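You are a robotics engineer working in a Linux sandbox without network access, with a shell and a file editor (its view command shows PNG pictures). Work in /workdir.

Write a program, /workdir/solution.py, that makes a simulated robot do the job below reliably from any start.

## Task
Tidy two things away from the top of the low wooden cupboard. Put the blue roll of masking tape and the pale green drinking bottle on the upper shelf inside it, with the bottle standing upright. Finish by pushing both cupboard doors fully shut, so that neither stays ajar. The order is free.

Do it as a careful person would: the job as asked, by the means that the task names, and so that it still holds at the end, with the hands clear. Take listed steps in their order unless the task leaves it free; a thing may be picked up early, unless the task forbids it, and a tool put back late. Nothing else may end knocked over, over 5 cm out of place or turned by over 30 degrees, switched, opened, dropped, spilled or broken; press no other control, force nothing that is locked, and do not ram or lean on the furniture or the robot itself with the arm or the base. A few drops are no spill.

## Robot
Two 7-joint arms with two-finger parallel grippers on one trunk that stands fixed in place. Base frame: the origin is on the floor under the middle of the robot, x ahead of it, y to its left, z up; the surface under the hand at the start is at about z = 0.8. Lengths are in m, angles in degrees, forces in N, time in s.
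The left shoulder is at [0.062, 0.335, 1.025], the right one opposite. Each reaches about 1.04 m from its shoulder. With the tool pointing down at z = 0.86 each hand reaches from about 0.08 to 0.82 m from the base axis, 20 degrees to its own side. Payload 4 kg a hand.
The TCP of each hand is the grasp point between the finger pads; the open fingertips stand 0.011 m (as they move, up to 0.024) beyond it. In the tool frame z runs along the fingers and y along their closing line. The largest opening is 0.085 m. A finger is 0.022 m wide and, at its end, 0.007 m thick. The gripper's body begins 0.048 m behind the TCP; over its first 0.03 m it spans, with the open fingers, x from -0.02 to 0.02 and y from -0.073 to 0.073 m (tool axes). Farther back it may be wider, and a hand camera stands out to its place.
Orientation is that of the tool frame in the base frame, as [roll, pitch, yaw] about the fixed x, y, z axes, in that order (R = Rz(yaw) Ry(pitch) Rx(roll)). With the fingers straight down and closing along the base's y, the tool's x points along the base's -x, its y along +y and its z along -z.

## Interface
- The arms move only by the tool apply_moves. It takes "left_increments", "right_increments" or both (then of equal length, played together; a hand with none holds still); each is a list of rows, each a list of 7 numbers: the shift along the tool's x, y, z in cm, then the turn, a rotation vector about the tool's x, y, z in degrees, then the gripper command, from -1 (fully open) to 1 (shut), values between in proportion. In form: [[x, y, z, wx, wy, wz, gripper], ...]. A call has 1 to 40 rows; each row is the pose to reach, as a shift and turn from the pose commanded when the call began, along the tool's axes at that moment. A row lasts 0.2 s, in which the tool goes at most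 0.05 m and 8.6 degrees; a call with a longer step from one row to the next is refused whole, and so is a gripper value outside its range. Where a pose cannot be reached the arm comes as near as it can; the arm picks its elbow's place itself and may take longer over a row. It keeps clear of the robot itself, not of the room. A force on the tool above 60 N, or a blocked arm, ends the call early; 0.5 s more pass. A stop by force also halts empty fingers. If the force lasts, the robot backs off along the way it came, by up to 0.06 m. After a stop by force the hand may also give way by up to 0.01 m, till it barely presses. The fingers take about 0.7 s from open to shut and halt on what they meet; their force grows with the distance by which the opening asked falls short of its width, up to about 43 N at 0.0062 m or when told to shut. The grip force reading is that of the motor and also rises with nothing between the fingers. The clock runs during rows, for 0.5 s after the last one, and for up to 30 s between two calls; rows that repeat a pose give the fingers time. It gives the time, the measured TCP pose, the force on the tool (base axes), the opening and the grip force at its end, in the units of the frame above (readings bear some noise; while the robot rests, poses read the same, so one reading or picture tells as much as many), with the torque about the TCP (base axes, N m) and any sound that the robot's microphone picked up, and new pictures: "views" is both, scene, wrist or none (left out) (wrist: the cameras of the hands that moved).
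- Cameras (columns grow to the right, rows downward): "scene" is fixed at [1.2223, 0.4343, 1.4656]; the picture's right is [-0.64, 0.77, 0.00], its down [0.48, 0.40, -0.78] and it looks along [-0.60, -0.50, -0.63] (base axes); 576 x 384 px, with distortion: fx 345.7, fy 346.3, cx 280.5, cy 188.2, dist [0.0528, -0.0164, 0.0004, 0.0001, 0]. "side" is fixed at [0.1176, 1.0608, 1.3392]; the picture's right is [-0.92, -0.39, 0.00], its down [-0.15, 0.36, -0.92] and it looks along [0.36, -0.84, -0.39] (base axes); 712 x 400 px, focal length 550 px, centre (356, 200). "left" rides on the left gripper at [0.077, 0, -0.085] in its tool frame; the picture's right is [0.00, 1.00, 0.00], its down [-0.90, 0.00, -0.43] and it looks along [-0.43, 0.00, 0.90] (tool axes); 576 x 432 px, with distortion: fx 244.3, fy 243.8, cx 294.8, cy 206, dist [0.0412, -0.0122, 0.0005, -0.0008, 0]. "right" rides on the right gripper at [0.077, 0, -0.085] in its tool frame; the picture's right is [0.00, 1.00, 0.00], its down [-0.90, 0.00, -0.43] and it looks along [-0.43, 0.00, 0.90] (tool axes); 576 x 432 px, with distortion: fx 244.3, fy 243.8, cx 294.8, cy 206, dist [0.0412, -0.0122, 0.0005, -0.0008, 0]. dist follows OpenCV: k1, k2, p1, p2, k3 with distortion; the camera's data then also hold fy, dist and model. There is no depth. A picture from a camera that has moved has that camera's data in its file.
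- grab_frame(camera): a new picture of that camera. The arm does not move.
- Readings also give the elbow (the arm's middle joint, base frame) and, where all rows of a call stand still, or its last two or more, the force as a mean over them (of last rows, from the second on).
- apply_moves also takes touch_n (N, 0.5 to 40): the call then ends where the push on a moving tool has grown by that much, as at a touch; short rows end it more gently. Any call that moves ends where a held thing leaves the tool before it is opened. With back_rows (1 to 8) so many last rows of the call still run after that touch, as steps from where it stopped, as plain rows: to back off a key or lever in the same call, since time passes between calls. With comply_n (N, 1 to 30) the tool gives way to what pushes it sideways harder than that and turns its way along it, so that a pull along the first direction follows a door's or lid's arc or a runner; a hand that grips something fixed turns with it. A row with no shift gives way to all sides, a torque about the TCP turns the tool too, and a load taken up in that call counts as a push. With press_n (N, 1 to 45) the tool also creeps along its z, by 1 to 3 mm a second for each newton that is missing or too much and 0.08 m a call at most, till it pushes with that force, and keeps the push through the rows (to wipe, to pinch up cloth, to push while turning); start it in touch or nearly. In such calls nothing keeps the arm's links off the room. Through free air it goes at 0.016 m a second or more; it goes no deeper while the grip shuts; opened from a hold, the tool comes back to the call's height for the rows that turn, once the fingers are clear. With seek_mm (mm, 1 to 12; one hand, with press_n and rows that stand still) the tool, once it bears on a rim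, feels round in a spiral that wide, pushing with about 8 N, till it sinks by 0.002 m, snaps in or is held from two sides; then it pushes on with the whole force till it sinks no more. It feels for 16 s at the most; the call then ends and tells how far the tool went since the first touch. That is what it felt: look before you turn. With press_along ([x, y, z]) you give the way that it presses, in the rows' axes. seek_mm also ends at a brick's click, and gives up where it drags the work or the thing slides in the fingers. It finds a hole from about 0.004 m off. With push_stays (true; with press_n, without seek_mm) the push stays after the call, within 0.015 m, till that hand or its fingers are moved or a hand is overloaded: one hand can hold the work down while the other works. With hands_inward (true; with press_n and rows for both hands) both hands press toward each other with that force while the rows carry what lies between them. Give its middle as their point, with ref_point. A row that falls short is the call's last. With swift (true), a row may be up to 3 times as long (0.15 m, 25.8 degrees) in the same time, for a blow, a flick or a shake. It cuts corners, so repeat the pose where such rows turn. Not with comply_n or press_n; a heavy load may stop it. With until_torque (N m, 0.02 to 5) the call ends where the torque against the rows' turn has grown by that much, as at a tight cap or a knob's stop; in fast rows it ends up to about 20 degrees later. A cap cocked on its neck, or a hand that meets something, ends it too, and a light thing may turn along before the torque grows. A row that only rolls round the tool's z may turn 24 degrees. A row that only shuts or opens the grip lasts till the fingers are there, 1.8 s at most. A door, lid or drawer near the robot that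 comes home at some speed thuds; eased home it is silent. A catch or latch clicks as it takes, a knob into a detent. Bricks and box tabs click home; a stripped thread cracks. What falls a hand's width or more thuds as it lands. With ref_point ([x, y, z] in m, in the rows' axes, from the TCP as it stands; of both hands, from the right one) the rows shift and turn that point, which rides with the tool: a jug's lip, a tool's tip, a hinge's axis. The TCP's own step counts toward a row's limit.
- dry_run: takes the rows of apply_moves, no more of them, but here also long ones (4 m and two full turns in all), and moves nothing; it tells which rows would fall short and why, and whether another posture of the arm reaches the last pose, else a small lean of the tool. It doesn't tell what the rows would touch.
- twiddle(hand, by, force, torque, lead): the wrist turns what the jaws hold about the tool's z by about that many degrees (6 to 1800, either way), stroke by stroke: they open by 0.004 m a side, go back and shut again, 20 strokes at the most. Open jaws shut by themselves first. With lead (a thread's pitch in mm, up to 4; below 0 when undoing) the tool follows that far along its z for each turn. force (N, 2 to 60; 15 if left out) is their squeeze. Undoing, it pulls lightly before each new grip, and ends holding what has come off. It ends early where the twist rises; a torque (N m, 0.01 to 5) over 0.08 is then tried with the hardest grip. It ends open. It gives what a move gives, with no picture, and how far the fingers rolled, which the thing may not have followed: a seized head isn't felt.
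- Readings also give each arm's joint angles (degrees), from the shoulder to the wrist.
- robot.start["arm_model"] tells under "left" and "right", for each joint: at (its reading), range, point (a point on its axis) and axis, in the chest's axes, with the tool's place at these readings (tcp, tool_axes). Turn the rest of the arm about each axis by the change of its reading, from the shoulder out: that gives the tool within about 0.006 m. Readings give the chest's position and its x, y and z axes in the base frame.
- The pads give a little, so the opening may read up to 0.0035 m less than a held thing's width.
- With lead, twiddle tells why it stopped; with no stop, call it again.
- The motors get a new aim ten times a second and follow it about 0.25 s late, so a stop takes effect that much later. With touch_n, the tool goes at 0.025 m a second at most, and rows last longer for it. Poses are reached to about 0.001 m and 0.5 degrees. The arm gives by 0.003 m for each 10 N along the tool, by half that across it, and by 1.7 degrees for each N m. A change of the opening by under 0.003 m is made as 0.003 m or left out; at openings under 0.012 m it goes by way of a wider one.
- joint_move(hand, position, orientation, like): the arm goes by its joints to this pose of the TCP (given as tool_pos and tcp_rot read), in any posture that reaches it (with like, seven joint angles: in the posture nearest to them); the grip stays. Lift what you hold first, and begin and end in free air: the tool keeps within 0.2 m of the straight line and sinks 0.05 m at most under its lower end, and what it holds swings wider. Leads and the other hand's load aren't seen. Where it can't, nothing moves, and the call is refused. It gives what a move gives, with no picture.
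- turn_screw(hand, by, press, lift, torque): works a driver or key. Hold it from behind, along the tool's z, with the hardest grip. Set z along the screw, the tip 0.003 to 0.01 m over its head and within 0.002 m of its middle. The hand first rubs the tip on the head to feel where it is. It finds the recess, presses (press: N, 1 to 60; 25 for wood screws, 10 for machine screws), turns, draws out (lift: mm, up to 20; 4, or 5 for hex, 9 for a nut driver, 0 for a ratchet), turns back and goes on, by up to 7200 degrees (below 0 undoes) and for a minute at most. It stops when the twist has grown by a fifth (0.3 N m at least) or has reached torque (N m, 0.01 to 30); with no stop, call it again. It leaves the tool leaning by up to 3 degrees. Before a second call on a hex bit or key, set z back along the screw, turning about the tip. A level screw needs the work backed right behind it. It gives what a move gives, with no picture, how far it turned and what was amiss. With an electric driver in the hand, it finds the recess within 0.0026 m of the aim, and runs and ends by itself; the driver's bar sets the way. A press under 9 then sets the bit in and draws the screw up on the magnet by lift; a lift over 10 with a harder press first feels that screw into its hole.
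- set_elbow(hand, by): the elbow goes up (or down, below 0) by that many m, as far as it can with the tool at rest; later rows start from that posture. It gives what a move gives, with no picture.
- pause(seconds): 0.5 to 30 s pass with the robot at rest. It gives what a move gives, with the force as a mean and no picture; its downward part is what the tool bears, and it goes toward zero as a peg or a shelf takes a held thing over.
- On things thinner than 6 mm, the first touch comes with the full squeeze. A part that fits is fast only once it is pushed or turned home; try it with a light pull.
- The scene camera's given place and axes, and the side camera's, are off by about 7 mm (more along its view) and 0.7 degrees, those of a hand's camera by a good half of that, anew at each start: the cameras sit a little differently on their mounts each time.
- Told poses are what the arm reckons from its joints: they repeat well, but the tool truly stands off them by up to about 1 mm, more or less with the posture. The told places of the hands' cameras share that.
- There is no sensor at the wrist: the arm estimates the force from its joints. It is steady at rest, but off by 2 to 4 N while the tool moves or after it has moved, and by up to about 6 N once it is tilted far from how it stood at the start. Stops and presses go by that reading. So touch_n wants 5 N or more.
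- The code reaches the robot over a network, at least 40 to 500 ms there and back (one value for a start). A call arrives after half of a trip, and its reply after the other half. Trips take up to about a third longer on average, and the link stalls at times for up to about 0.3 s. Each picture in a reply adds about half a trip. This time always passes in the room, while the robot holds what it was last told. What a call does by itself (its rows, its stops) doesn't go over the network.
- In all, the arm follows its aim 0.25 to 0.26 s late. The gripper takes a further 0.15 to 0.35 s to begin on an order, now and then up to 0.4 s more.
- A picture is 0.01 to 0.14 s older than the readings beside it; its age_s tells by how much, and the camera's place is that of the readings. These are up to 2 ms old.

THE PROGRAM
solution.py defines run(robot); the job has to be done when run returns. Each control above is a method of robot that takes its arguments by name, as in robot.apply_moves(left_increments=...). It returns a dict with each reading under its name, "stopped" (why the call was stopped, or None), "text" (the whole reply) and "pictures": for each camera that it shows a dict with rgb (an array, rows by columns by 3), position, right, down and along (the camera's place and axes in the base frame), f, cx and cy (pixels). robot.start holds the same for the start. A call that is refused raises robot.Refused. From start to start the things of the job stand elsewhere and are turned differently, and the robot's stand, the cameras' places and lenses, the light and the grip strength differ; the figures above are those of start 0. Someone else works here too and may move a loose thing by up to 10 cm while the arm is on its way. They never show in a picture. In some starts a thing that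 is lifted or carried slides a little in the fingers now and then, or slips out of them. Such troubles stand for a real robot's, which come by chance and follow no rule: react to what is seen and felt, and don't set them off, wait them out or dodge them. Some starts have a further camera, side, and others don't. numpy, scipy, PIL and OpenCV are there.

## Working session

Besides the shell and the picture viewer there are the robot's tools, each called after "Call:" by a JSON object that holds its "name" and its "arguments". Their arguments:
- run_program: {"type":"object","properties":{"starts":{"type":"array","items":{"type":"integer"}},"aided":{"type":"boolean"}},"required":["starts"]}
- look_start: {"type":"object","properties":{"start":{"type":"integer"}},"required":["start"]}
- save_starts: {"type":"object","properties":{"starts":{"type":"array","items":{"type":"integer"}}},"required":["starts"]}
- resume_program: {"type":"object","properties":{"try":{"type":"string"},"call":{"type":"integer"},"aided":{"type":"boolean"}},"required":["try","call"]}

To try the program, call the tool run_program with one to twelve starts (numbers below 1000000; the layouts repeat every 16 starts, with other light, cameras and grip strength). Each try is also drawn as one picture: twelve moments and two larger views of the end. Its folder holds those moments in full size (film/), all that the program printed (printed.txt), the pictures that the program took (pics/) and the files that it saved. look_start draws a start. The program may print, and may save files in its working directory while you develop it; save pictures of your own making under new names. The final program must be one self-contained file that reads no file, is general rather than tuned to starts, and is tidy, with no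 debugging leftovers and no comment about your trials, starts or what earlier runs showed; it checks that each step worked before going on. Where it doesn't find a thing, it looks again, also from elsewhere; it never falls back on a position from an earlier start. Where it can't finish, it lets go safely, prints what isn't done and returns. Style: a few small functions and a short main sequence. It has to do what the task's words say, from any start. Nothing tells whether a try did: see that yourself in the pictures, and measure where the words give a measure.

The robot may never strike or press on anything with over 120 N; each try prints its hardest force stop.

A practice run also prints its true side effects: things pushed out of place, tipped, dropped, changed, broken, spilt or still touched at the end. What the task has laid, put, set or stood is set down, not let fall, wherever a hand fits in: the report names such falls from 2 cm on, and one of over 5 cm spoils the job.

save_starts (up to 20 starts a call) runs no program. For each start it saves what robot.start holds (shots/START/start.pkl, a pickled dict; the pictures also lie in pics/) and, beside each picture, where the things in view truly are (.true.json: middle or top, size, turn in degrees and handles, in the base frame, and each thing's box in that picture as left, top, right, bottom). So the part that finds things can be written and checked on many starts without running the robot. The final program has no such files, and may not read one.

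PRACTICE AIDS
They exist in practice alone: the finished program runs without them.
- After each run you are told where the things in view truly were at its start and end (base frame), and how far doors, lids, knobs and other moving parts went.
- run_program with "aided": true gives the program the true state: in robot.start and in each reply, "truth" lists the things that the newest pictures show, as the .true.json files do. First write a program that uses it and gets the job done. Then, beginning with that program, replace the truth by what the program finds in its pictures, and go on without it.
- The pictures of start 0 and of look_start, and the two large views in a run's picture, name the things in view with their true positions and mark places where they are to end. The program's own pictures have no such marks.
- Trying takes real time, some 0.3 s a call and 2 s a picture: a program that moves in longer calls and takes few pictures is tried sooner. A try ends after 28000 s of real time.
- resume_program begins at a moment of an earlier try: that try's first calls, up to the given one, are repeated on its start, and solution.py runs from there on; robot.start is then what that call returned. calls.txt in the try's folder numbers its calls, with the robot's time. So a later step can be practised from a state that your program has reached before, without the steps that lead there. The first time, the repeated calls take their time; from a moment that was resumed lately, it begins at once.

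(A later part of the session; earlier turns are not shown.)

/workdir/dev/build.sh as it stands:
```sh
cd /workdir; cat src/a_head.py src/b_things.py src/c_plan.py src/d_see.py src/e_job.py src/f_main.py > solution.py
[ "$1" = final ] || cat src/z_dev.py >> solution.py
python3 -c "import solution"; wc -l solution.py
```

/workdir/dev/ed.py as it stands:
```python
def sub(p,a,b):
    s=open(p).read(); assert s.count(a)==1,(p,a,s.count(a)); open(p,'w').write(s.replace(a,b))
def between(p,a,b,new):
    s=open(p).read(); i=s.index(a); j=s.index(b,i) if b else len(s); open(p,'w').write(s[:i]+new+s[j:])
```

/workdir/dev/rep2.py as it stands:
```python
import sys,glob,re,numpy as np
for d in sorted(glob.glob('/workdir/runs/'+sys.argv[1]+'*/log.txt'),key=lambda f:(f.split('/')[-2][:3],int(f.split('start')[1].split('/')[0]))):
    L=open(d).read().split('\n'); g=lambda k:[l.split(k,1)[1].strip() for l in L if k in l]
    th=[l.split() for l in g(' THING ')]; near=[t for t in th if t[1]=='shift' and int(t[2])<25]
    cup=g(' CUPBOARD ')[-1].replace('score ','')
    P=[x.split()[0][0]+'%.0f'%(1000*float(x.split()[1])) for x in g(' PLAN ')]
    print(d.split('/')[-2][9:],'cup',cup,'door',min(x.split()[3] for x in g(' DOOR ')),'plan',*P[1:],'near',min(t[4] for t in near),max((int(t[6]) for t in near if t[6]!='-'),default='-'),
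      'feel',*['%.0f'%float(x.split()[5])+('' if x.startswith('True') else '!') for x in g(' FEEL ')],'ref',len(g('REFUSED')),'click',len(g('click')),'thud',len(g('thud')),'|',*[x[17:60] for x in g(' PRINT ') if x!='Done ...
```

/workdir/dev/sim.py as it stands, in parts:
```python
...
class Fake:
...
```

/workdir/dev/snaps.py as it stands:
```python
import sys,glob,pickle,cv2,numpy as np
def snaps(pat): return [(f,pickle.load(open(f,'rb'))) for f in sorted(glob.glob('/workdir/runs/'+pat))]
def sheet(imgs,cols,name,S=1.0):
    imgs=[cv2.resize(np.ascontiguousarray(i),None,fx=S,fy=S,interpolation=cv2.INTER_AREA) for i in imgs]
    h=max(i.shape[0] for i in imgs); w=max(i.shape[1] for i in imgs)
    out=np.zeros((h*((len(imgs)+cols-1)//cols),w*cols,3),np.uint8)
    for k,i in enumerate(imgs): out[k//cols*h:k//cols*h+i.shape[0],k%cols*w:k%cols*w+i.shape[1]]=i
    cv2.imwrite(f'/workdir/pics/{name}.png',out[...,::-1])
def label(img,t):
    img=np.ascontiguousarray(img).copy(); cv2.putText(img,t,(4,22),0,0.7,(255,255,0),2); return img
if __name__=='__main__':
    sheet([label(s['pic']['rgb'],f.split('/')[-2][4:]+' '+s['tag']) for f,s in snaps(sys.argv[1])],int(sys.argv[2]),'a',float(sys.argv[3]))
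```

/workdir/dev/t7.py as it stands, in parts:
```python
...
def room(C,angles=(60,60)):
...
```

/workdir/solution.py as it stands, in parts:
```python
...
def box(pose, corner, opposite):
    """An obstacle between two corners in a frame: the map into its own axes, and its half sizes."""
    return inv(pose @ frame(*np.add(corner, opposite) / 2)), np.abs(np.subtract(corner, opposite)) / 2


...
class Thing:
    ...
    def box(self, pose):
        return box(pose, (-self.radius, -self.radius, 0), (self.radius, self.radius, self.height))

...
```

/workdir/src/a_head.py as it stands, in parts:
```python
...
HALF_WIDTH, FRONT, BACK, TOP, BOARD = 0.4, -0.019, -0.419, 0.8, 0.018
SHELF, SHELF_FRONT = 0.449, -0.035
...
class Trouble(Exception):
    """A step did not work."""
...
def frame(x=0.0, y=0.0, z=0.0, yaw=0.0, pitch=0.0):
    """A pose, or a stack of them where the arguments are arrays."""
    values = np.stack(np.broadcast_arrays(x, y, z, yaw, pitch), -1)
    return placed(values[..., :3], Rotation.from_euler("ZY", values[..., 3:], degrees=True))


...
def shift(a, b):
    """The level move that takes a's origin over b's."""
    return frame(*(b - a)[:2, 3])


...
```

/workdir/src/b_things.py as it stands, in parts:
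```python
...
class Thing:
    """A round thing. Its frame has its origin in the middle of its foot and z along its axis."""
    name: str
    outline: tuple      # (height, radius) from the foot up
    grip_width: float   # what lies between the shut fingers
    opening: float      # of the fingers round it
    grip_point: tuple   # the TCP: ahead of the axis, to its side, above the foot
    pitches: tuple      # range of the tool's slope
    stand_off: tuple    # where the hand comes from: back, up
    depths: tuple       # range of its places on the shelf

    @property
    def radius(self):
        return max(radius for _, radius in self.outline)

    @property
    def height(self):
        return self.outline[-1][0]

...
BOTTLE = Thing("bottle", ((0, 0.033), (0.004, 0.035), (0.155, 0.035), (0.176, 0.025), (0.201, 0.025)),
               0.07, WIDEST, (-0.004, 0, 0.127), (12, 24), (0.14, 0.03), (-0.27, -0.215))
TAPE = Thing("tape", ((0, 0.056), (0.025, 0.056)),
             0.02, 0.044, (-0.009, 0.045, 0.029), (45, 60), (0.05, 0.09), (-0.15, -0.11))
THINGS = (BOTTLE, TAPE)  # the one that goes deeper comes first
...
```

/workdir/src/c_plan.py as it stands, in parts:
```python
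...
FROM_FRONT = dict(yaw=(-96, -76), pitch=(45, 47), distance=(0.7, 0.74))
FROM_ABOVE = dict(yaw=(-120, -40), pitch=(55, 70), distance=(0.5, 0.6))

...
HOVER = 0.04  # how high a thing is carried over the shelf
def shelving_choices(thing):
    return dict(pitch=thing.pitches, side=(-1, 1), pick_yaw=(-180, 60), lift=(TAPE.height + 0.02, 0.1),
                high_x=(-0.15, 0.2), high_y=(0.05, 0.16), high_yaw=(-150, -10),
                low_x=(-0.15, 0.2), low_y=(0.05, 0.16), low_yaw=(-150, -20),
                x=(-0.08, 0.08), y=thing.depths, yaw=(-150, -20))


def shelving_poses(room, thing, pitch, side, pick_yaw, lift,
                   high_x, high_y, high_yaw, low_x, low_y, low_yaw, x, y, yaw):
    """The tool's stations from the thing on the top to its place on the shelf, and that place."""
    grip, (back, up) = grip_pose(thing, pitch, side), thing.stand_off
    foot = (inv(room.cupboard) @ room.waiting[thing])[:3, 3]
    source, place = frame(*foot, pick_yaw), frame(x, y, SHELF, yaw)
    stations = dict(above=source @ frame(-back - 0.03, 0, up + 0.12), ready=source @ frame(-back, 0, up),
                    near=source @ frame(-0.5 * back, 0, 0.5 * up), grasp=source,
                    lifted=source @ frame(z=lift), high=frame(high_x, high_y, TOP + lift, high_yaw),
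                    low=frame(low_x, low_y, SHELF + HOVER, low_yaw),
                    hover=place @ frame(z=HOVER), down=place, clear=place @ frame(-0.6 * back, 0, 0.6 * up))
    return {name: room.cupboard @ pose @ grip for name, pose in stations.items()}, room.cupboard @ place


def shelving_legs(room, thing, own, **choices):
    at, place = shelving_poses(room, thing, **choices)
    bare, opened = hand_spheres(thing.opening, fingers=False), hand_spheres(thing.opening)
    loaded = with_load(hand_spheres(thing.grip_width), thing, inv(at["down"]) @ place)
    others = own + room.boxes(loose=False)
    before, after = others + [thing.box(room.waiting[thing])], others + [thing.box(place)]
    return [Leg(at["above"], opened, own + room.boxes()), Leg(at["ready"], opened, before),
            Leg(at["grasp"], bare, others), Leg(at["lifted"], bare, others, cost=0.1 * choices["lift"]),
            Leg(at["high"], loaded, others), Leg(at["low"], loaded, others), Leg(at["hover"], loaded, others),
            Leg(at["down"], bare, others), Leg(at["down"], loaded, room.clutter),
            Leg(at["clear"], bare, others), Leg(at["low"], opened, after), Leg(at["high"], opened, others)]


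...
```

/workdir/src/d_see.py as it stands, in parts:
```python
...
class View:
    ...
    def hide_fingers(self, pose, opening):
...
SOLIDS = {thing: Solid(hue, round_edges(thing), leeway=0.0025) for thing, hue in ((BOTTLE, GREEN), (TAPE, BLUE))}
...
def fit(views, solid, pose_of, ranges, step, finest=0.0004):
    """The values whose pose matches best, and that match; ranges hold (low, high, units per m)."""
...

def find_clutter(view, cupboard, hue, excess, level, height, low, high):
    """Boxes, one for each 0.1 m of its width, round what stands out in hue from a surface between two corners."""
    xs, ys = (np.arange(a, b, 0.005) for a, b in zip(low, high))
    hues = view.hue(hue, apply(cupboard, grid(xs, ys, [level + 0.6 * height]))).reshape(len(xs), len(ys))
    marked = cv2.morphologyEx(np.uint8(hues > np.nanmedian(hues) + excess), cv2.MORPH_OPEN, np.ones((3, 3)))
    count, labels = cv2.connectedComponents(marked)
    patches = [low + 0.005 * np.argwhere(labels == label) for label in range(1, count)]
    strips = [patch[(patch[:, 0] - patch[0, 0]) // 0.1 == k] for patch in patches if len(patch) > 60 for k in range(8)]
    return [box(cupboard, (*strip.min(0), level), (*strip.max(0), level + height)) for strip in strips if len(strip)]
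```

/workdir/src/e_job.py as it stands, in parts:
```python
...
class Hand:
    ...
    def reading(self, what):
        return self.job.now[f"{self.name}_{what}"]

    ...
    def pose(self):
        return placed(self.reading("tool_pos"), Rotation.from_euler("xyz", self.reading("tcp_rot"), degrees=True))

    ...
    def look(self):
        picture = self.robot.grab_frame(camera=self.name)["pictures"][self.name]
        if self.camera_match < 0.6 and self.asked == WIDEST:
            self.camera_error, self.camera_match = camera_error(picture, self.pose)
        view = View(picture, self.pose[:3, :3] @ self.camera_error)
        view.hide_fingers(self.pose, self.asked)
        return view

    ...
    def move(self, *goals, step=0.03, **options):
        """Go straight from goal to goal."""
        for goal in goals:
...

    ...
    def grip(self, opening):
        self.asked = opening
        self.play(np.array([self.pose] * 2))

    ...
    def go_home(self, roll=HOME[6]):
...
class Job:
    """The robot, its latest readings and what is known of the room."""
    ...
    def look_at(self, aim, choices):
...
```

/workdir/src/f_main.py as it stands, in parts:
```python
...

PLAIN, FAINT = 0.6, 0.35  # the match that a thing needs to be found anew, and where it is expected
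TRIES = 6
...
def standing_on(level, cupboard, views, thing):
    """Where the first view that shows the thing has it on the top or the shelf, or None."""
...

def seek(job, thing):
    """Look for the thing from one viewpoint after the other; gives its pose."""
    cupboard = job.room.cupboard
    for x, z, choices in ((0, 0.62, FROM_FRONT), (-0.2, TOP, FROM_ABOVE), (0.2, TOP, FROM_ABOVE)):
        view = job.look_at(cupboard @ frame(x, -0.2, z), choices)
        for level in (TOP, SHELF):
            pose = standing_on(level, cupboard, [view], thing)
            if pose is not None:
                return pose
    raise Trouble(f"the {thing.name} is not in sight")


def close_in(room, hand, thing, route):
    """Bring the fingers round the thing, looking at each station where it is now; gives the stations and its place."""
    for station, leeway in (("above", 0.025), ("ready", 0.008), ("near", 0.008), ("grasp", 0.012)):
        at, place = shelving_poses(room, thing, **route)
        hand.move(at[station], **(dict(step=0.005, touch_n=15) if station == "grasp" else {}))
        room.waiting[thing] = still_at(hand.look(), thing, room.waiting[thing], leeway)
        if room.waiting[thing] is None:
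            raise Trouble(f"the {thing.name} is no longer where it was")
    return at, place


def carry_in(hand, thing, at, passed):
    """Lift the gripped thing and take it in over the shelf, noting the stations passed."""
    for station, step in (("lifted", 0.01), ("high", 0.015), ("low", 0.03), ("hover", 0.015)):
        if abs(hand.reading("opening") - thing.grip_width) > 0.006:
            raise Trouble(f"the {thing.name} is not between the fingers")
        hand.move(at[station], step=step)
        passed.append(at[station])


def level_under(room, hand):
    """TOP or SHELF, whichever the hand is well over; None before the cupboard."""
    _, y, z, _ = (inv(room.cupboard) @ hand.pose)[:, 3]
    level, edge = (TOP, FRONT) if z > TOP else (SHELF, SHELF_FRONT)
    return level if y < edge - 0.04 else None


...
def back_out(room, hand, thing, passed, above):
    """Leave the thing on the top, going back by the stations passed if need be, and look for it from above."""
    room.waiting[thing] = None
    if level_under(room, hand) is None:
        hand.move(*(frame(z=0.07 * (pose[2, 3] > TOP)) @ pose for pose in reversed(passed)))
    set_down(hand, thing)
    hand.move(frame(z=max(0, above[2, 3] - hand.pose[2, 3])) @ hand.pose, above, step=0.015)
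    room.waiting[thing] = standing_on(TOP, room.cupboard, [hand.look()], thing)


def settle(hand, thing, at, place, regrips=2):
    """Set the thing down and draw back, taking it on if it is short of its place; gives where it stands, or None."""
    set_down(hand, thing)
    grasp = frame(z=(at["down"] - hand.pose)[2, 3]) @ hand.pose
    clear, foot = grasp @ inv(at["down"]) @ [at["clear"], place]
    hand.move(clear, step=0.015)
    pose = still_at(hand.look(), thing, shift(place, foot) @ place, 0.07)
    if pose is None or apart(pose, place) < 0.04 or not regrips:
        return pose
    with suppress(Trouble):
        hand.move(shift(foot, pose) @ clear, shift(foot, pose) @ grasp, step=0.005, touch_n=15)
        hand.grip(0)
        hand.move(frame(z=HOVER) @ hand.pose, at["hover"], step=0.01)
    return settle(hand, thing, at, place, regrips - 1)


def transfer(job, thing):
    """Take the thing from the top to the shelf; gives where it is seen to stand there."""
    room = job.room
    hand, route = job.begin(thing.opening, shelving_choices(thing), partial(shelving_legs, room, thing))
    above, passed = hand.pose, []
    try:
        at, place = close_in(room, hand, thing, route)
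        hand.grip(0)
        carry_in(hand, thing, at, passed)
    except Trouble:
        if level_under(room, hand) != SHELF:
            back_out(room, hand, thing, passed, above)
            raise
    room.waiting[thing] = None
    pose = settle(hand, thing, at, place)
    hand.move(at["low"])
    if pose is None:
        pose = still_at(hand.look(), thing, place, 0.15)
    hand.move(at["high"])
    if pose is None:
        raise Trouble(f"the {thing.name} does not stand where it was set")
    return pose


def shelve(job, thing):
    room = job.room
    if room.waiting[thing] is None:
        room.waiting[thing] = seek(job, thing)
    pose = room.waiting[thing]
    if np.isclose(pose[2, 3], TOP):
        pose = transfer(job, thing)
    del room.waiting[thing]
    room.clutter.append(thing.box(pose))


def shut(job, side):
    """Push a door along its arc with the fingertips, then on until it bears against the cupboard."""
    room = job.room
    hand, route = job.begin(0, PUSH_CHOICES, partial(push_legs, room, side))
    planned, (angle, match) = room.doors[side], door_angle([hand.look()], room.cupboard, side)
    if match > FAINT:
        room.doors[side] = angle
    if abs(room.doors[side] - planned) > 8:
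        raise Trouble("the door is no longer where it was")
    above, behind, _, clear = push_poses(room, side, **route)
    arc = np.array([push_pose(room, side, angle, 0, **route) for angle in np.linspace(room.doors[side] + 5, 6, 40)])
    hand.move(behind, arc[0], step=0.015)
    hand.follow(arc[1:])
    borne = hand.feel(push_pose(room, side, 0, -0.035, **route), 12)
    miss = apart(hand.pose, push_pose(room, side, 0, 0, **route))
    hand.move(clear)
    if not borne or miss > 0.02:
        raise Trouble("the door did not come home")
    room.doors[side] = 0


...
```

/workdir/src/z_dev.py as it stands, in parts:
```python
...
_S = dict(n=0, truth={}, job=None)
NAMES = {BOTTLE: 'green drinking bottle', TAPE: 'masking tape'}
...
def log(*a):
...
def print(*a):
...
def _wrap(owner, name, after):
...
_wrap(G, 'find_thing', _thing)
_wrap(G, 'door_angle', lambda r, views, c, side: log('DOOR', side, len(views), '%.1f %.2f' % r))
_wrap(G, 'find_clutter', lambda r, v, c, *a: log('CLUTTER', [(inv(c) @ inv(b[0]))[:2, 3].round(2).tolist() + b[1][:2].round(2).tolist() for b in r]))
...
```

View /workdir/pics/a.png

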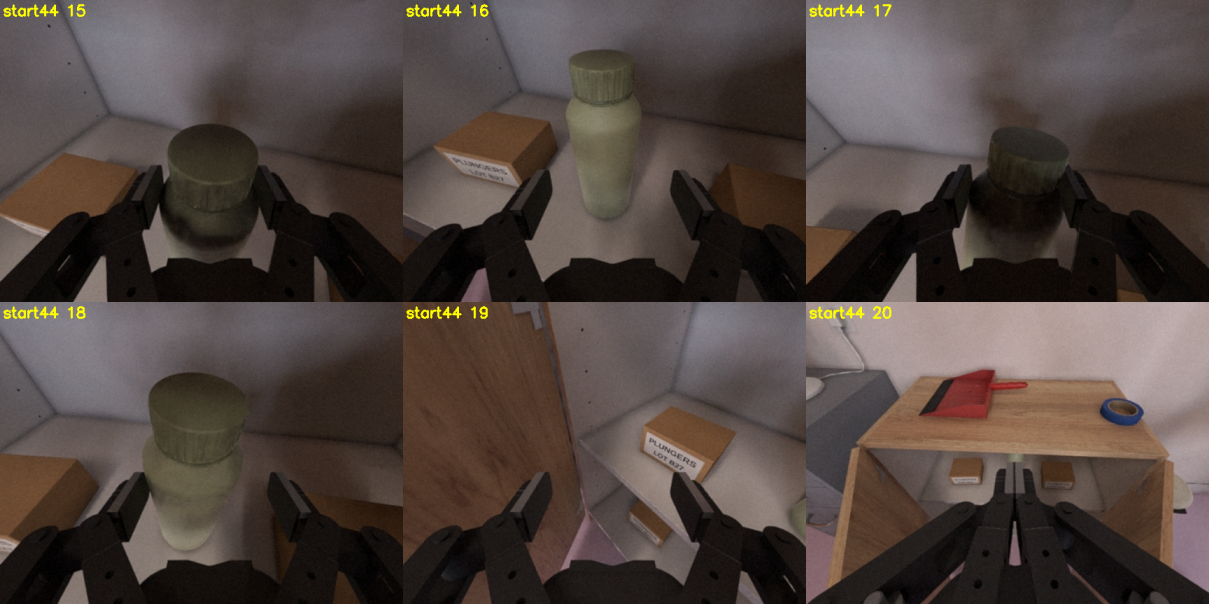

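```bash
cd /workdir && python3 - <<'E'
import sys; sys.path.insert(0,'dev')
from ed import *
sub('src/b_things.py','''    depths: tuple       # range of its places on the shelf
''','''    lifts: tuple        # range of its height while it is carried over the top
    depths: tuple       # range of its places on the shelf
''')
sub('src/b_things.py','(0.14, 0.03), (-0.27','(0.14, 0.03), (0.06, 0.1), (-0.27')
sub('src/b_things.py','(0.05, 0.09), (-0.15','(0.05, 0.09), (0.045, 0.1), (-0.15')
sub('src/c_plan.py','lift=(TAPE.height + 0.02, 0.1)','lift=thing.lifts')
sub('src/c_plan.py','cost=0.1 * choices','cost=0.3 * choices')
sub('src/c_plan.py','''FROM_ABOVE =''','''FROM_LOW = dict(yaw=(-100, -76), pitch=(37, 40), distance=(0.64, 0.7))
FROM_ABOVE =''')
sub('src/f_main.py','''    for x, z, choices in ((0, 0.62, FROM_FRONT), (-0.2, TOP, FROM_ABOVE), (0.2, TOP, FROM_ABOVE)):''',
'''    for x, z, choices in ((0, 0.62, FROM_FRONT), (0, SHELF, FROM_LOW), (-0.2, TOP, FROM_ABOVE), (0.2, TOP, FROM_ABOVE)):''')
sub('src/f_main.py','PLAIN, FAINT = 0.6, 0.35','PLAIN, FAINT = 0.5, 0.35')
sub('src/e_job.py','view.hide_fingers(self.pose, self.asked)','view.hide_fingers(self.pose, self.reading("opening"))')
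sub('src/d_see.py','''def find_clutter(''','''def sag(view, thing, pose):
    """How far a held thing hangs below the pose that it had in the fingers."""
    return fit([view], SOLIDS[thing], lambda down: frame(z=-down) @ pose, [(0, 0.06, 1)], 0.004)[0][0]


def find_clutter(''')
between('src/f_main.py','def carry_in(','def level_under(','''def carry_in(hand, thing, at, place, passed):
    """Lift the gripped thing and take it in over the shelf, noting the stations passed."""
    for station, step in (("lifted", 0.01), ("high", 0.01), ("low", 0.03), ("hover", 0.015)):
        if abs(hand.reading("opening") - thing.grip_width) > 0.006:
            raise Trouble(f"the {thing.name} is not between the fingers")
        if station == "hover" and sag(hand.look(), thing, hand.pose @ inv(at["down"]) @ place) > HOVER - 0.012:
            raise Trouble(f"the {thing.name} hangs too low to pass over the shelf")
        hand.move(at[station], step=step)
        passed.append(at[station])


''')
sub('src/f_main.py','carry_in(hand, thing, at, passed)','carry_in(hand, thing, at, place, passed)')
sub('src/f_main.py','shift(place, foot) @ place, 0.07)','shift(place, foot) @ place, 0.1)')
sub('src/z_dev.py',"_wrap(G, 'door_angle'","_wrap(G, 'sag', lambda r, v, thing, pose: log('SAG', thing.name, '%.0f' % (1000 * r), 'true', (lambda t: t and '%.0f %s' % (1000 * (pose[2, 3] + (0.099 if thing is BOTTLE else 0.012) - t['centre'][2]), t.get('tilt')))(_S['truth'].get(NAMES[thing]))))\n_wrap(G, 'door_angle'")
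sub('dev/rep2.py',"'ref',len","'sag',*['/'.join(x.split()[1:2]+x.split()[3:]) for x in g(' SAG ')],'ref',len")
E
sh dev/build.sh; cat > dev/v13.py <<'E'
exec(open('dev/sim.py').read().split("if __name__")[0])
for i in range(int(sys.argv[1]),16,2):
    f=Fake(i); f.job=job=Job(f); out=[]
    def stage(name,fn):
        f.gaps=[]; f.n=0; tr=''
        for k in range(3):
            try: fn(); break
            except Trouble as e: tr+='!'+str(e)[:9]
        out.append(f"{name} {job.hands[0].name[0]} n{f.n} {(np.min(f.gaps,0)*1000).round() if f.gaps else None}{tr}")
    for h in job.hands: h.grip(0); h.go_home()
    job.room=f.room; job.room.waiting={TAPE:None,BOTTLE:None}
    for n,(x,z,ch) in enumerate(((0, 0.62, FROM_FRONT), (0, SHELF, FROM_LOW), (-0.2, TOP, FROM_ABOVE), (0.2, TOP, FROM_ABOVE))):
        stage(str(n),lambda: job.look_at(f.room.cupboard@frame(x,-.2,z),ch))
    print(i,*out,sep=' | ',flush=True)
E
(OMP_NUM_THREADS=1 python3 dev/v13.py 0 > /tmp/a0.txt 2>&1 & OMP_NUM_THREADS=1 python3 dev/v13.py 1 > /tmp/a1.txt 2>&1; wait); cat /tmp/a0.txt /tmp/a1.txt
```

```text
1034 solution.py
0 | 0 l n4 [209.  56.] | 1 l n3 [52. 56.] | 2 l n3 [64. 52.] | 3 l n3 [123.  51.]
2 | 0 l n4 [189.  57.] | 1 l n3 [49. 58.] | 2 l n3 [69. 49.] | 3 l n3 [153.  45.]
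4 | 0 l n6 [221.  60.] | 1 l n3 [52. 54.] | 2 l n3 [53. 51.] | 3 l n3 [104.  58.]
6 | 0 l n4 [209.  56.] | 1 l n3 [52. 57.] | 2 l n3 [69. 52.] | 3 l n3 [139.  51.]
8 | 0 l n6 [220.  60.] | 1 l n4 [49. 49.] | 2 l n4 [50. 50.] | 3 l n3 [106.  56.]
10 | 0 l n6 [221.  61.] | 1 l n3 [52. 53.] | 2 l n4 [52. 51.] | 3 l n3 [96. 57.]
12 | 0 l n5 [218.  60.] | 1 l n3 [52. 53.] | 2 l n4 [56. 52.] | 3 l n3 [105.  57.]
14 | 0 l n4 [206.  56.] | 1 l n3 [53. 56.] | 2 l n3 [64. 52.] | 3 l n3 [132.  49.]
1 | 0 l n3 [227.  49.] | 1 l n4 [32. 45.] | 2 l n4 [38. 41.] | 3 l n3 [108.  49.]
3 | 0 l n6 [218.  61.] | 1 l n3 [53. 55.] | 2 l n4 [54. 55.] | 3 l n3 [104.  57.]
5 | 0 l n4 [209.  56.] | 1 l n3 [52. 57.] | 2 l n3 [61. 53.] | 3 l n3 [126.  51.]
7 | 0 l n5 [221.  60.] | 1 l n3 [52. 54.] | 2 l n4 [51. 51.] | 3 l n3 [104.  57.]
9 | 0 l n6 [218.  60.] | 1 l n3 [53. 55.] | 2 l n4 [56. 54.] | 3 l n3 [103.  57.]
11 | 0 l n6 [217.  61.] | 1 l n3 [50. 54.] | 2 l n4 [56. 51.] | 3 l n3 [104.  56.]
13 | 0 l n4 [209.  56.] | 1 l n3 [52. 57.] | 2 l n3 [61. 53.] | 3 l n3 [126.  51.]
15 | 0 l n4 [208.  56.] | 1 l n3 [52. 57.] | 2 l n3 [69. 52.] | 3 l n3 [124.  51.]
```

```bash
cd /workdir && cp src/z_fault.py old/z_fault1.py && cat > src/z_fault.py <<'E'


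# ================= fault injection (practice only)
_sag, _still, _seen = sag, still_at, set()
def sag(view, thing, pose):
    r = _sag(view, thing, pose)
    if thing not in _seen:
        _seen.add(thing)
        return 0.05
    return r
def still_at(view, thing, expected, leeway):
    r = _still(view, thing, expected, leeway)
    return None if expected[2, 3] < 0.6 else r
E
sh dev/build.sh && cat src/z_fault.py >> solution.py && python3 -c "import solution"
```

```text
1034 solution.py
```

Call:
{"name": "run_program", "arguments": {"starts": [50,51,65], "aided": true}}

```text
start 50: the program ran to its end; ended at 616 s after 203 calls; force stops 0; side effects: none; picture: runs/023_start50/film.png
truly, at the start (base frame, m): masking tape middle [0.427, -0.429, 0.812], turned -154.0 degrees; top store cupboard shelf top [0.7, -0.495, 0.449], turned 180.0 degrees; green drinking bottle middle [0.601, -0.479, 0.899], turned 15.0 degrees; left store cupboard door middle [0.991, -0.11, 0.441], turned to 60.0 degrees (shut 0.0, open 108.0); right store cupboard door middle [0.409, -0.11, 0.441], turned to 60.0 degrees (shut 0.0, open 108.0); bottle cap middle [0.601, -0.479, 0.99], turned 15.0 degrees
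truly, at the end (base frame, m): masking tape middle [0.74, -0.389, 0.461], turned -115.0 degrees; top store cupboard shelf top [0.7, -0.495, 0.449], turned 180.0 degrees; green drinking bottle middle [0.651, -0.5, 0.548], turned -13.0 degrees; left store cupboard door middle [0.899, -0.287, 0.441], turned to -0.0 degrees (shut 0.0, open 108.0); right store cupboard door middle [0.501, -0.287, 0.441], turned to -0.0 degrees (shut 0.0, open 108.0)
truly, parts that move: left store cupboard door turns from 0 (shut) to 108 (open) degrees: 60 at the start, -0 to 60 on the way, -0 at the end; right store cupboard door turns from 0 (shut) to 108 (open) degrees: 60 at the start, 0 to 60 on the way, -0 at the end
Trying to shelve the bottle: the bottle hangs too low to pass over the shelf
Trying to shelve the bottle: the bottle does not stand where it was set
Trying to shelve the tape: the tape hangs too low to pass over the shelf
Trying to shelve the tape: the tape does not stand where it was set
Done.

start 51: the program ran to its end; ended at 610 s after 190 calls; force stops 0; side effects: none; picture: runs/023_start51/film.png
truly, at the start (base frame, m): masking tape middle [0.706, -0.096, 0.812], turned 50.0 degrees; top store cupboard shelf top [0.845, 0.216, 0.449], turned -135.0 degrees; green drinking bottle middle [0.606, 0.149, 0.899], turned 87.0 degrees; left store cupboard door middle [0.778, 0.694, 0.441], turned to 60.0 degrees (shut 0.0, open 108.0); right store cupboard door middle [0.367, 0.282, 0.441], turned to 60.0 degrees (shut 0.0, open 108.0); bottle cap middle [0.606, 0.149, 0.99], turned 87.0 degrees
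truly, at the end (base frame, m): masking tape middle [0.796, 0.318, 0.461], turned 26.0 degrees; top store cupboard shelf top [0.845, 0.216, 0.449], turned -135.0 degrees; green drinking bottle middle [0.843, 0.2, 0.548], turned 113.0 degrees; left store cupboard door middle [0.838, 0.504, 0.441], turned to -0.0 degrees (shut 0.0, open 108.0); right store cupboard door middle [0.557, 0.222, 0.441], turned to -0.0 degrees (shut 0.0, open 108.0)
truly, parts that move: left store cupboard door turns from 0 (shut) to 108 (open) degrees: 60 at the start, -0 to 60 on the way, -0 at the end; right store cupboard door turns from 0 (shut) to 108 (open) degrees: 60 at the start, 0 to 60 on the way, -0 at the end
Trying to shelve the bottle: the bottle hangs too low to pass over the shelf
Trying to shelve the bottle: the bottle does not stand where it was set
Trying to shelve the tape: the tape hangs too low to pass over the shelf
Trying to shelve the tape: the tape does not stand where it was set
Done.

start 65: the program ran to its end; ended at 428 s after 151 calls; force stops 0; side effects: none; picture: runs/023_start65/film.png
truly, at the start (base frame, m): masking tape middle [0.684, 0.08, 0.812], turned 11.0 degrees; top store cupboard shelf top [0.88, 0.11, 0.449], turned -135.0 degrees; green drinking bottle middle [0.877, 0.271, 0.899], turned 43.0 degrees; left store cupboard door middle [0.814, 0.588, 0.441], turned to 60.0 degrees (shut 0.0, open 108.0); right store cupboard door middle [0.402, 0.176, 0.441], turned to 60.0 degrees (shut 0.0, open 108.0)
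truly, at the end (base frame, m): masking tape middle [0.829, 0.208, 0.461], turned 44.0 degrees; top store cupboard shelf top [0.88, 0.11, 0.449], turned -135.0 degrees; green drinking bottle middle [0.854, 0.078, 0.548], turned 53.0 degrees; left store cupboard door middle [0.814, 0.588, 0.441], turned to 60.0 degrees (shut 0.0, open 108.0); right store cupboard door middle [0.402, 0.176, 0.441], turned to 60.0 degrees (shut 0.0, open 108.0)
truly, parts that move: left store cupboard door turns from 0 (shut) to 108 (open) degrees: 60 at the start, 60 to 60 on the way, 60 at the end; right store cupboard door turns from 0 (shut) to 108 (open) degrees: 60 at the start, 60 to 60 on the way, 60 at the end
Trying to shelve the bottle: the bottle hangs too low to pass over the shelf
Trying to shelve the bottle: the bottle does not stand where it was set
Trying to shelve the tape: the tape hangs too low to pass over the shelf
Trying to shelve the tape: the tape does not stand where it was set
Trying to shelve the tape: neither arm has a clear route
Trying to shelve the tape: neither arm has a clear route
Trying to shelve the tape: neither arm has a clear route
Trying to shelve the tape: neither arm has a clear route
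Not done: shelve the tape, shut the right door, shut the left door, draw the arm back
```

```bash
cd /workdir && python3 dev/rep2.py 023 | cut -c1-260; grep -h "THING.*wide" runs/023_start5*/log.txt | cut -d' ' -f3,6,8 | tr '\n' ';'; echo; grep -n -B1 -A12 "tape does not stand" runs/023_start65/log.txt | sed 's/ q \[[^]]*\]//; s/.left sto.*//' | cut -c1-200
```

```text
50 cup 3 3 -4 0.3 0.65 door 0.54 plan l-278 r15 r29 r21 l-300 r31 r-11 l40 l40 l-300 r34 r35 r-11 l40 l40 l31 l15 r0 l14 near 0.60 4 feel 50 160 84 161 42 37 sag -0/-1/1 1/1/0 5/1/0 10/1/1 ref 0 click 2 thud 0 | the bottle: the bottle hangs too low to pas the 
51 cup 3 2 -1 -0.1 0.69 door 0.62 plan l35 l34 l40 l40 l32 l32 l40 l40 l19 r24 r-300 l19 l18 near 0.61 5 feel 69 162 87 161 38 38 sag -1/0/0 -1/-0/0 3/0/0 1/-2/1 ref 0 click 2 thud 0 | the bottle: the bottle hangs too low to pas the bottle: the bottle does not
65 cup 3 -7 -2 0.3 0.63 door 1.70 plan l35 l35 l40 l40 l29 l29 l40 l40 l-300 r-300 l-300 l-300 r-300 l-300 l-300 r-300 l-300 l-300 r-300 l-300 near 0.56 5 feel 44 160 84 162 sag 1/-0/1 0/-1/0 6/-0/0 4/0/0 ref 0 click 0 thud 0 | the bottle: the bottle hangs too
bottle 0.72 10;tape 0.96 4;bottle 0.69 3;bottle 0.34 184;bottle 0.45 101;bottle 0.41 450;bottle 0.86 4;tape 0.92 2;tape 0.30 65;tape 0.33 123;tape 0.40 153;tape 0.70 2;bottle 0.81 4;tape 0.26 324;tape 0.93 7;bottle 0.77 2;bottle 0.32 89;bottle 0.46 105;bottle 0.38 200;bottle 0.83 5;tape 0.94 1;tape 0.28 107;tape 0.31 123;tape 0.30 260;tape 0.73 3;
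193-402.3 left rows 12  p [0.5873, 0.2734, 0.8726] F [1.6, 2.4, -0.1] op 0.0436  []
194:406.5 PRINT Trying to shelve the tape: the tape does not stand where it was set
195-406.5 PLAN left 0.04 [-82.  78. -94.  93.  23.  45.  62.] {'yaw': -96.0, 'pitch': 46.89, 'distance': 0.7}
196-406.5 left rows 2  p [0.5879, 0.2724, 0.8734] F [0.8, 1.4, -0.3] op 0.0  []
197-410.6 left jm [-75.  85. -82.  85.  32.  52.  65.]  p [0.5996, 0.4618, 0.8613] F [1.9, 1.7, -0.6] op 0.0  []
198-414.4 left jm [-83.  79. -87.  91.  26.  47.  64.]  p [0.5883, 0.4999, 0.9519] F [2.2, 0.9, 0.2] op 0.0  []
199-415.7 left jm [-82.  78. -94.  93.  23.  45.  62.]  p [0.5948, 0.4456, 1.0286] F [2.1, 1.0, -0.9] op 0.0  []
200-417.0 snap 37 left {'masking ': ([0.829, 0.208, 0.461], 0), 'green dr': ([0.854, 0.078, 0.548], 0), 
201-417.0 THING tape wide score 0.32 err 319
202-417.0 THING tape wide score 0.34 err 120
203-417.0 PLAN left 0.04 [-69.  85. -45.  78. -31.  54. 133.] {'yaw': -100.0, 'pitch': 40.0, 'distance': 0.66}
204-417.0 left rows 2  p [0.5948, 0.4461, 1.0283] F [2.0, 1.0, -0.8] op 0.0  []
205-419.5 left jm [-76.  81. -86.  91.   2.  49.  87.]  p [0.5898, 0.3833, 1.0217] F [1.5, 4.2, 1.0] op 0.0  []
206-423.9 left jm [-75.  78. -73.  92. -10.  49. 103.]  p [0.5785, 0.3841, 0.9619] F [-0.1, 1.4, 1.2] op 0.0  []
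```

```bash
cd /workdir && sed -n '207,216p' runs/023_start65/log.txt | grep -v " jm " | sed 's/ q \[[^]]*\]//; s/.left sto.*//' | cut -c1-200;  python3 - <<'E'
import sys; sys.path.insert(0,'dev')
from snaps import *
L=snaps('023_start65/snap_03[78]*')+snaps('023_start50/snap_*')[20:22]
sheet([label(s['pic']['rgb'],f.split('/')[-2][4:]+' '+s['tag']) for f,s in L],2,'a',0.9)
E
```

```text
427.8 snap 38 left {'masking ': ([0.829, 0.208, 0.461], 0), 'green dr': ([0.854, 0.078, 0.548], 0), 
427.8 THING tape wide score 0.60 err 291
427.8 PLAN left -0.3 [  22.   71.   87.    2.   90.  -64. -175.] {'pitch': 45.01, 'side': -1.0, 'pick_yaw': -70.24, 'lift': 0.082, 'high_x': 0.122, 'high_y': 0.153, 'high_yaw': -13.596, 'low_x': 0.086
427.8 PLAN right -0.3 [ 20.  71.  90.   2. -95.  65.   9.] {'pitch': 45.0, 'side': 0.92, 'pick_yaw': -18.584, 'lift': 0.097, 'high_x': 0.144, 'high_y': 0.074, 'high_yaw': -138.098, 'low_x': 0.077, 'lo
427.8 PLAN left -0.3 [ 21.  71.  90.   2. -83.  64.  -9.] {'pitch': 45.0, 'side': 0.272, 'pick_yaw': -56.232, 'lift': 0.078, 'high_x': 0.199, 'high_y': 0.051, 'high_yaw': -101.031, 'low_x': -0.118, 'l
427.8 PRINT Trying to shelve the tape: neither arm has a clear route
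427.8 PLAN left -0.3 [ 21.  71.  89.   2. -82.  64.  -9.] {'pitch': 45.0, 'side': 0.96, 'pick_yaw': -56.205, 'lift': 0.047, 'high_x': -0.141, 'high_y': 0.133, 'high_yaw': -119.168, 'low_x': 0.0, 'low_
427.8 PLAN right -0.3 [ 20.  71.  89.   2. -82.  65.  -9.] {'pitch': 45.0, 'side': -0.583, 'pick_yaw': -35.172, 'lift': 0.065, 'high_x': 0.032, 'high_y': 0.149, 'high_yaw': -145.357, 'low_x': 0.068, '
427.8 PLAN left -0.3 [ 21.  71.  89.   2. -95.  64.   8.] {'pitch': 45.0, 'side': -0.757, 'pick_yaw': -72.897, 'lift': 0.085, 'high_x': -0.148, 'high_y': 0.156, 'high_yaw': -66.482, 'low_x': 0.127, 'l
```

View /workdir/pics/a.png

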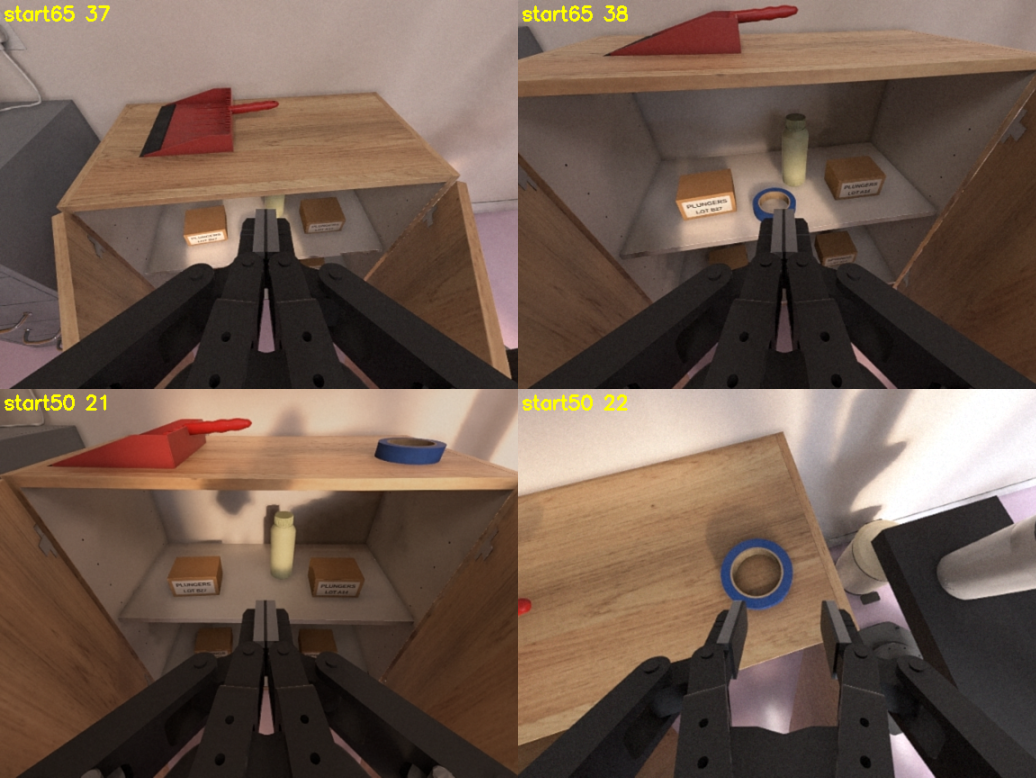

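```bash
cd /workdir && python3 - <<'E'
import sys; sys.path.insert(0,'dev')
from ed import *
sub('src/c_plan.py','FROM_LOW = dict(yaw=(-100, -76), pitch=(37, 40), distance=(0.64, 0.7))','FROM_LOW = dict(yaw=(-100, -76), pitch=(43, 46), distance=(0.58, 0.64))')
sub('src/c_plan.py','''def shelving_poses(room, thing, pitch, side, pick_yaw, lift,''','''def shelving_poses(room, thing, found, pitch, side, pick_yaw, lift,''')
sub('src/c_plan.py','''    """The tool's stations from the thing on the top to its place on the shelf, and that place."""''','''    """The tool's stations from where the thing was found to its place on the shelf, and that place."""''')
sub('src/c_plan.py','''    foot = (inv(room.cupboard) @ room.waiting[thing])[:3, 3]
    source, place = frame(*foot, pick_yaw), frame(x, y, SHELF, yaw)''','''    source, place = frame(*(inv(room.cupboard) @ found)[:3, 3], pick_yaw), frame(x, y, SHELF, yaw)''')
sub('src/c_plan.py','''def shelving_legs(room, thing, own, **choices):
    at, place = shelving_poses(room, thing, **choices)''','''def shelving_legs(room, thing, found, own, **choices):
    at, place = shelving_poses(room, thing, found, **choices)''')
sub('src/c_plan.py','thing.box(room.waiting[thing])','thing.box(found)')
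sub('src/f_main.py','PLAIN, FAINT = 0.5, 0.35','PLAIN, FAINT = 0.6, 0.35')
between('src/f_main.py','def seek(','def carry_in(','''def seek(job, thing):
    """Look for the thing on the top and the shelf from one viewpoint after the other; gives its pose."""
    cupboard = job.room.cupboard
    for level, aim, choices in ((TOP, (0, -0.2, 0.62), FROM_FRONT), (SHELF, (0, -0.08, SHELF), FROM_LOW),
                                (TOP, (-0.2, -0.2, TOP), FROM_ABOVE), (TOP, (0.2, -0.2, TOP), FROM_ABOVE)):
        pose = standing_on(level, cupboard, [job.look_at(cupboard @ frame(*aim), choices)], thing)
        if pose is not None:
            return pose
    raise Trouble(f"the {thing.name} is not in sight")


def close_in(room, hand, thing, found, route):
    """Bring the fingers round the thing, looking for it again at each station; gives the stations and its place."""
    for station, leeway in (("above", 0.025), ("ready", 0.008), ("near", 0.008), ("grasp", 0.012)):
        at, place = shelving_poses(room, thing, found, **route)
        hand.move(at[station], **(dict(step=0.005, touch_n=15) if station == "grasp" else {}))
        found = still_at(hand.look(), thing, found, leeway)
        if found is None:
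            raise Trouble(f"the {thing.name} is no longer where it was")
    return at, place


''')
sub('src/f_main.py','''    room.waiting[thing] = None
    if level_under(room, hand) is None:''','''    if level_under(room, hand) is None:''')
sub('src/f_main.py','def transfer(job, thing):','def transfer(job, thing, found):')
sub('src/f_main.py','partial(shelving_legs, room, thing))','partial(shelving_legs, room, thing, found))')
sub('src/f_main.py','close_in(room, hand, thing, route)\n        hand','close_in(room, hand, thing, found, route)\n        hand')
sub('src/f_main.py','''    room.waiting[thing] = None
    pose = settle''','''    pose = settle''')
between('src/f_main.py','def shelve(','def shut(','''def shelve(job, thing):
    room = job.room
    pose, room.waiting[thing] = room.waiting[thing], None
    if pose is None:
        pose = seek(job, thing)
    if np.isclose(pose[2, 3], TOP):
        pose = transfer(job, thing, pose)
    del room.waiting[thing]
    room.clutter.append(thing.box(pose))


''')
sub('dev/v13.py','''for n,(x,z,ch) in enumerate(((0, 0.62, FROM_FRONT), (0, SHELF, FROM_LOW), (-0.2, TOP, FROM_ABOVE), (0.2, TOP, FROM_ABOVE))):
        stage(str(n),lambda: job.look_at(f.room.cupboard@frame(x,-.2,z),ch))''','''for n,(a,ch) in enumerate((((0, -.2,0.62), FROM_FRONT), ((0,-.08, SHELF), FROM_LOW))):
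        stage(str(n),lambda: job.look_at(f.room.cupboard@frame(*a),ch))''')
sub('src/z_fault.py',"    if thing not in _seen:","    if False:")
E
(OMP_NUM_THREADS=1 python3 dev/v13.py 0 > /tmp/a0.txt 2>&1 & OMP_NUM_THREADS=1 python3 dev/v13.py 1 > /tmp/a1.txt 2>&1; wait); cat /tmp/a0.txt /tmp/a1.txt | cut -d'|' -f3 | tr '\n' ';'; sh dev/build.sh && cat src/z_fault.py >> solution.py && python3 -c "import solution"
```

```text
 1 l n3 [40. 56.]; 1 l n3 [40. 57.]; 1 l n3 [40. 52.]; 1 l n3 [40. 57.]; 1 l n4 [40. 49.]; 1 l n3 [40. 54.]; 1 l n3 [40. 52.]; 1 l n3 [40. 56.]; 1 l n6 [52. 51.]; 1 l n3 [40. 55.]; 1 l n3 [40. 57.]; 1 l n3 [40. 54.]; 1 l n3 [40. 54.]; 1 l n3 [40. 53.]; 1 l n3 [40. 57.]; 1 l n3 [40. 56.];1030 solution.py
```

Call:
{"name": "run_program", "arguments": {"starts": [65,53], "aided": true}}

```text
start 65: the program ran to its end; ended at 412 s after 137 calls; force stops 0; side effects: none; picture: runs/024_start65/film.png
truly, at the start (base frame, m): masking tape middle [0.684, 0.08, 0.812], turned 11.0 degrees; top store cupboard shelf top [0.88, 0.11, 0.449], turned -135.0 degrees; green drinking bottle middle [0.877, 0.271, 0.899], turned 43.0 degrees; left store cupboard door middle [0.814, 0.588, 0.441], turned to 60.0 degrees (shut 0.0, open 108.0); right store cupboard door middle [0.402, 0.176, 0.441], turned to 60.0 degrees (shut 0.0, open 108.0)
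truly, at the end (base frame, m): masking tape middle [0.82, 0.205, 0.461], turned 0.0 degrees; top store cupboard shelf top [0.88, 0.11, 0.449], turned -135.0 degrees; green drinking bottle middle [0.854, 0.069, 0.548], turned 51.0 degrees; left store cupboard door middle [0.874, 0.398, 0.441], turned to -0.0 degrees (shut 0.0, open 108.0); right store cupboard door middle [0.592, 0.116, 0.441], turned to -0.0 degrees (shut 0.0, open 108.0)
truly, parts that move: left store cupboard door turns from 0 (shut) to 108 (open) degrees: 60 at the start, -0 to 60 on the way, -0 at the end; right store cupboard door turns from 0 (shut) to 108 (open) degrees: 60 at the start, 0 to 60 on the way, -0 at the end
Trying to shelve the bottle: the bottle does not stand where it was set
Trying to shelve the tape: the tape does not stand where it was set
Done.

start 53: the program ran to its end; ended at 443 s after 139 calls; force stops 0; side effects: none; picture: runs/024_start53/film.png
truly, at the start (base frame, m): masking tape middle [0.494, -0.579, 0.812], turned -59.0 degrees; top store cupboard shelf top [0.65, -0.445, 0.449], turned 180.0 degrees; green drinking bottle middle [0.496, -0.403, 0.899], turned 78.0 degrees; left store cupboard door middle [0.941, -0.06, 0.441], turned to 60.0 degrees (shut 0.0, open 108.0); right store cupboard door middle [0.359, -0.06, 0.441], turned to 60.0 degrees (shut 0.0, open 108.0); bottle cap middle [0.496, -0.403, 0.99], turned 78.0 degrees
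truly, at the end (base frame, m): masking tape middle [0.677, -0.343, 0.461], turned -78.0 degrees; top store cupboard shelf top [0.65, -0.445, 0.449], turned 180.0 degrees; green drinking bottle middle [0.636, -0.451, 0.548], turned 73.0 degrees; left store cupboard door middle [0.849, -0.237, 0.441], turned to -0.0 degrees (shut 0.0, open 108.0); right store cupboard door middle [0.451, -0.237, 0.441], turned to -0.0 degrees (shut 0.0, open 108.0)
truly, parts that move: left store cupboard door turns from 0 (shut) to 108 (open) degrees: 60 at the start, -0 to 60 on the way, -0 at the end; right store cupboard door turns from 0 (shut) to 108 (open) degrees: 60 at the start, 0 to 60 on the way, -0 at the end
Trying to shelve the bottle: the bottle does not stand where it was set
Trying to shelve the tape: the tape does not stand where it was set
Done.
```

```bash
cd /workdir && mv src/z_fault.py old/z_fault2.py && sh dev/build.sh && grep -h "THING.*wide" runs/024_*/log.txt | cut -d' ' -f3,6,8 | tr '\n' ';'
```

```text
1030 solution.py
bottle 0.79 7;tape 0.40 13;tape 0.22 370;tape 0.97 3;bottle 0.33 68;bottle 0.85 8;tape 0.27 183;tape 0.90 8;bottle 0.85 2;tape 0.97 3;bottle 0.30 192;bottle 0.81 5;tape 0.32 323;tape 0.90 1;
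```

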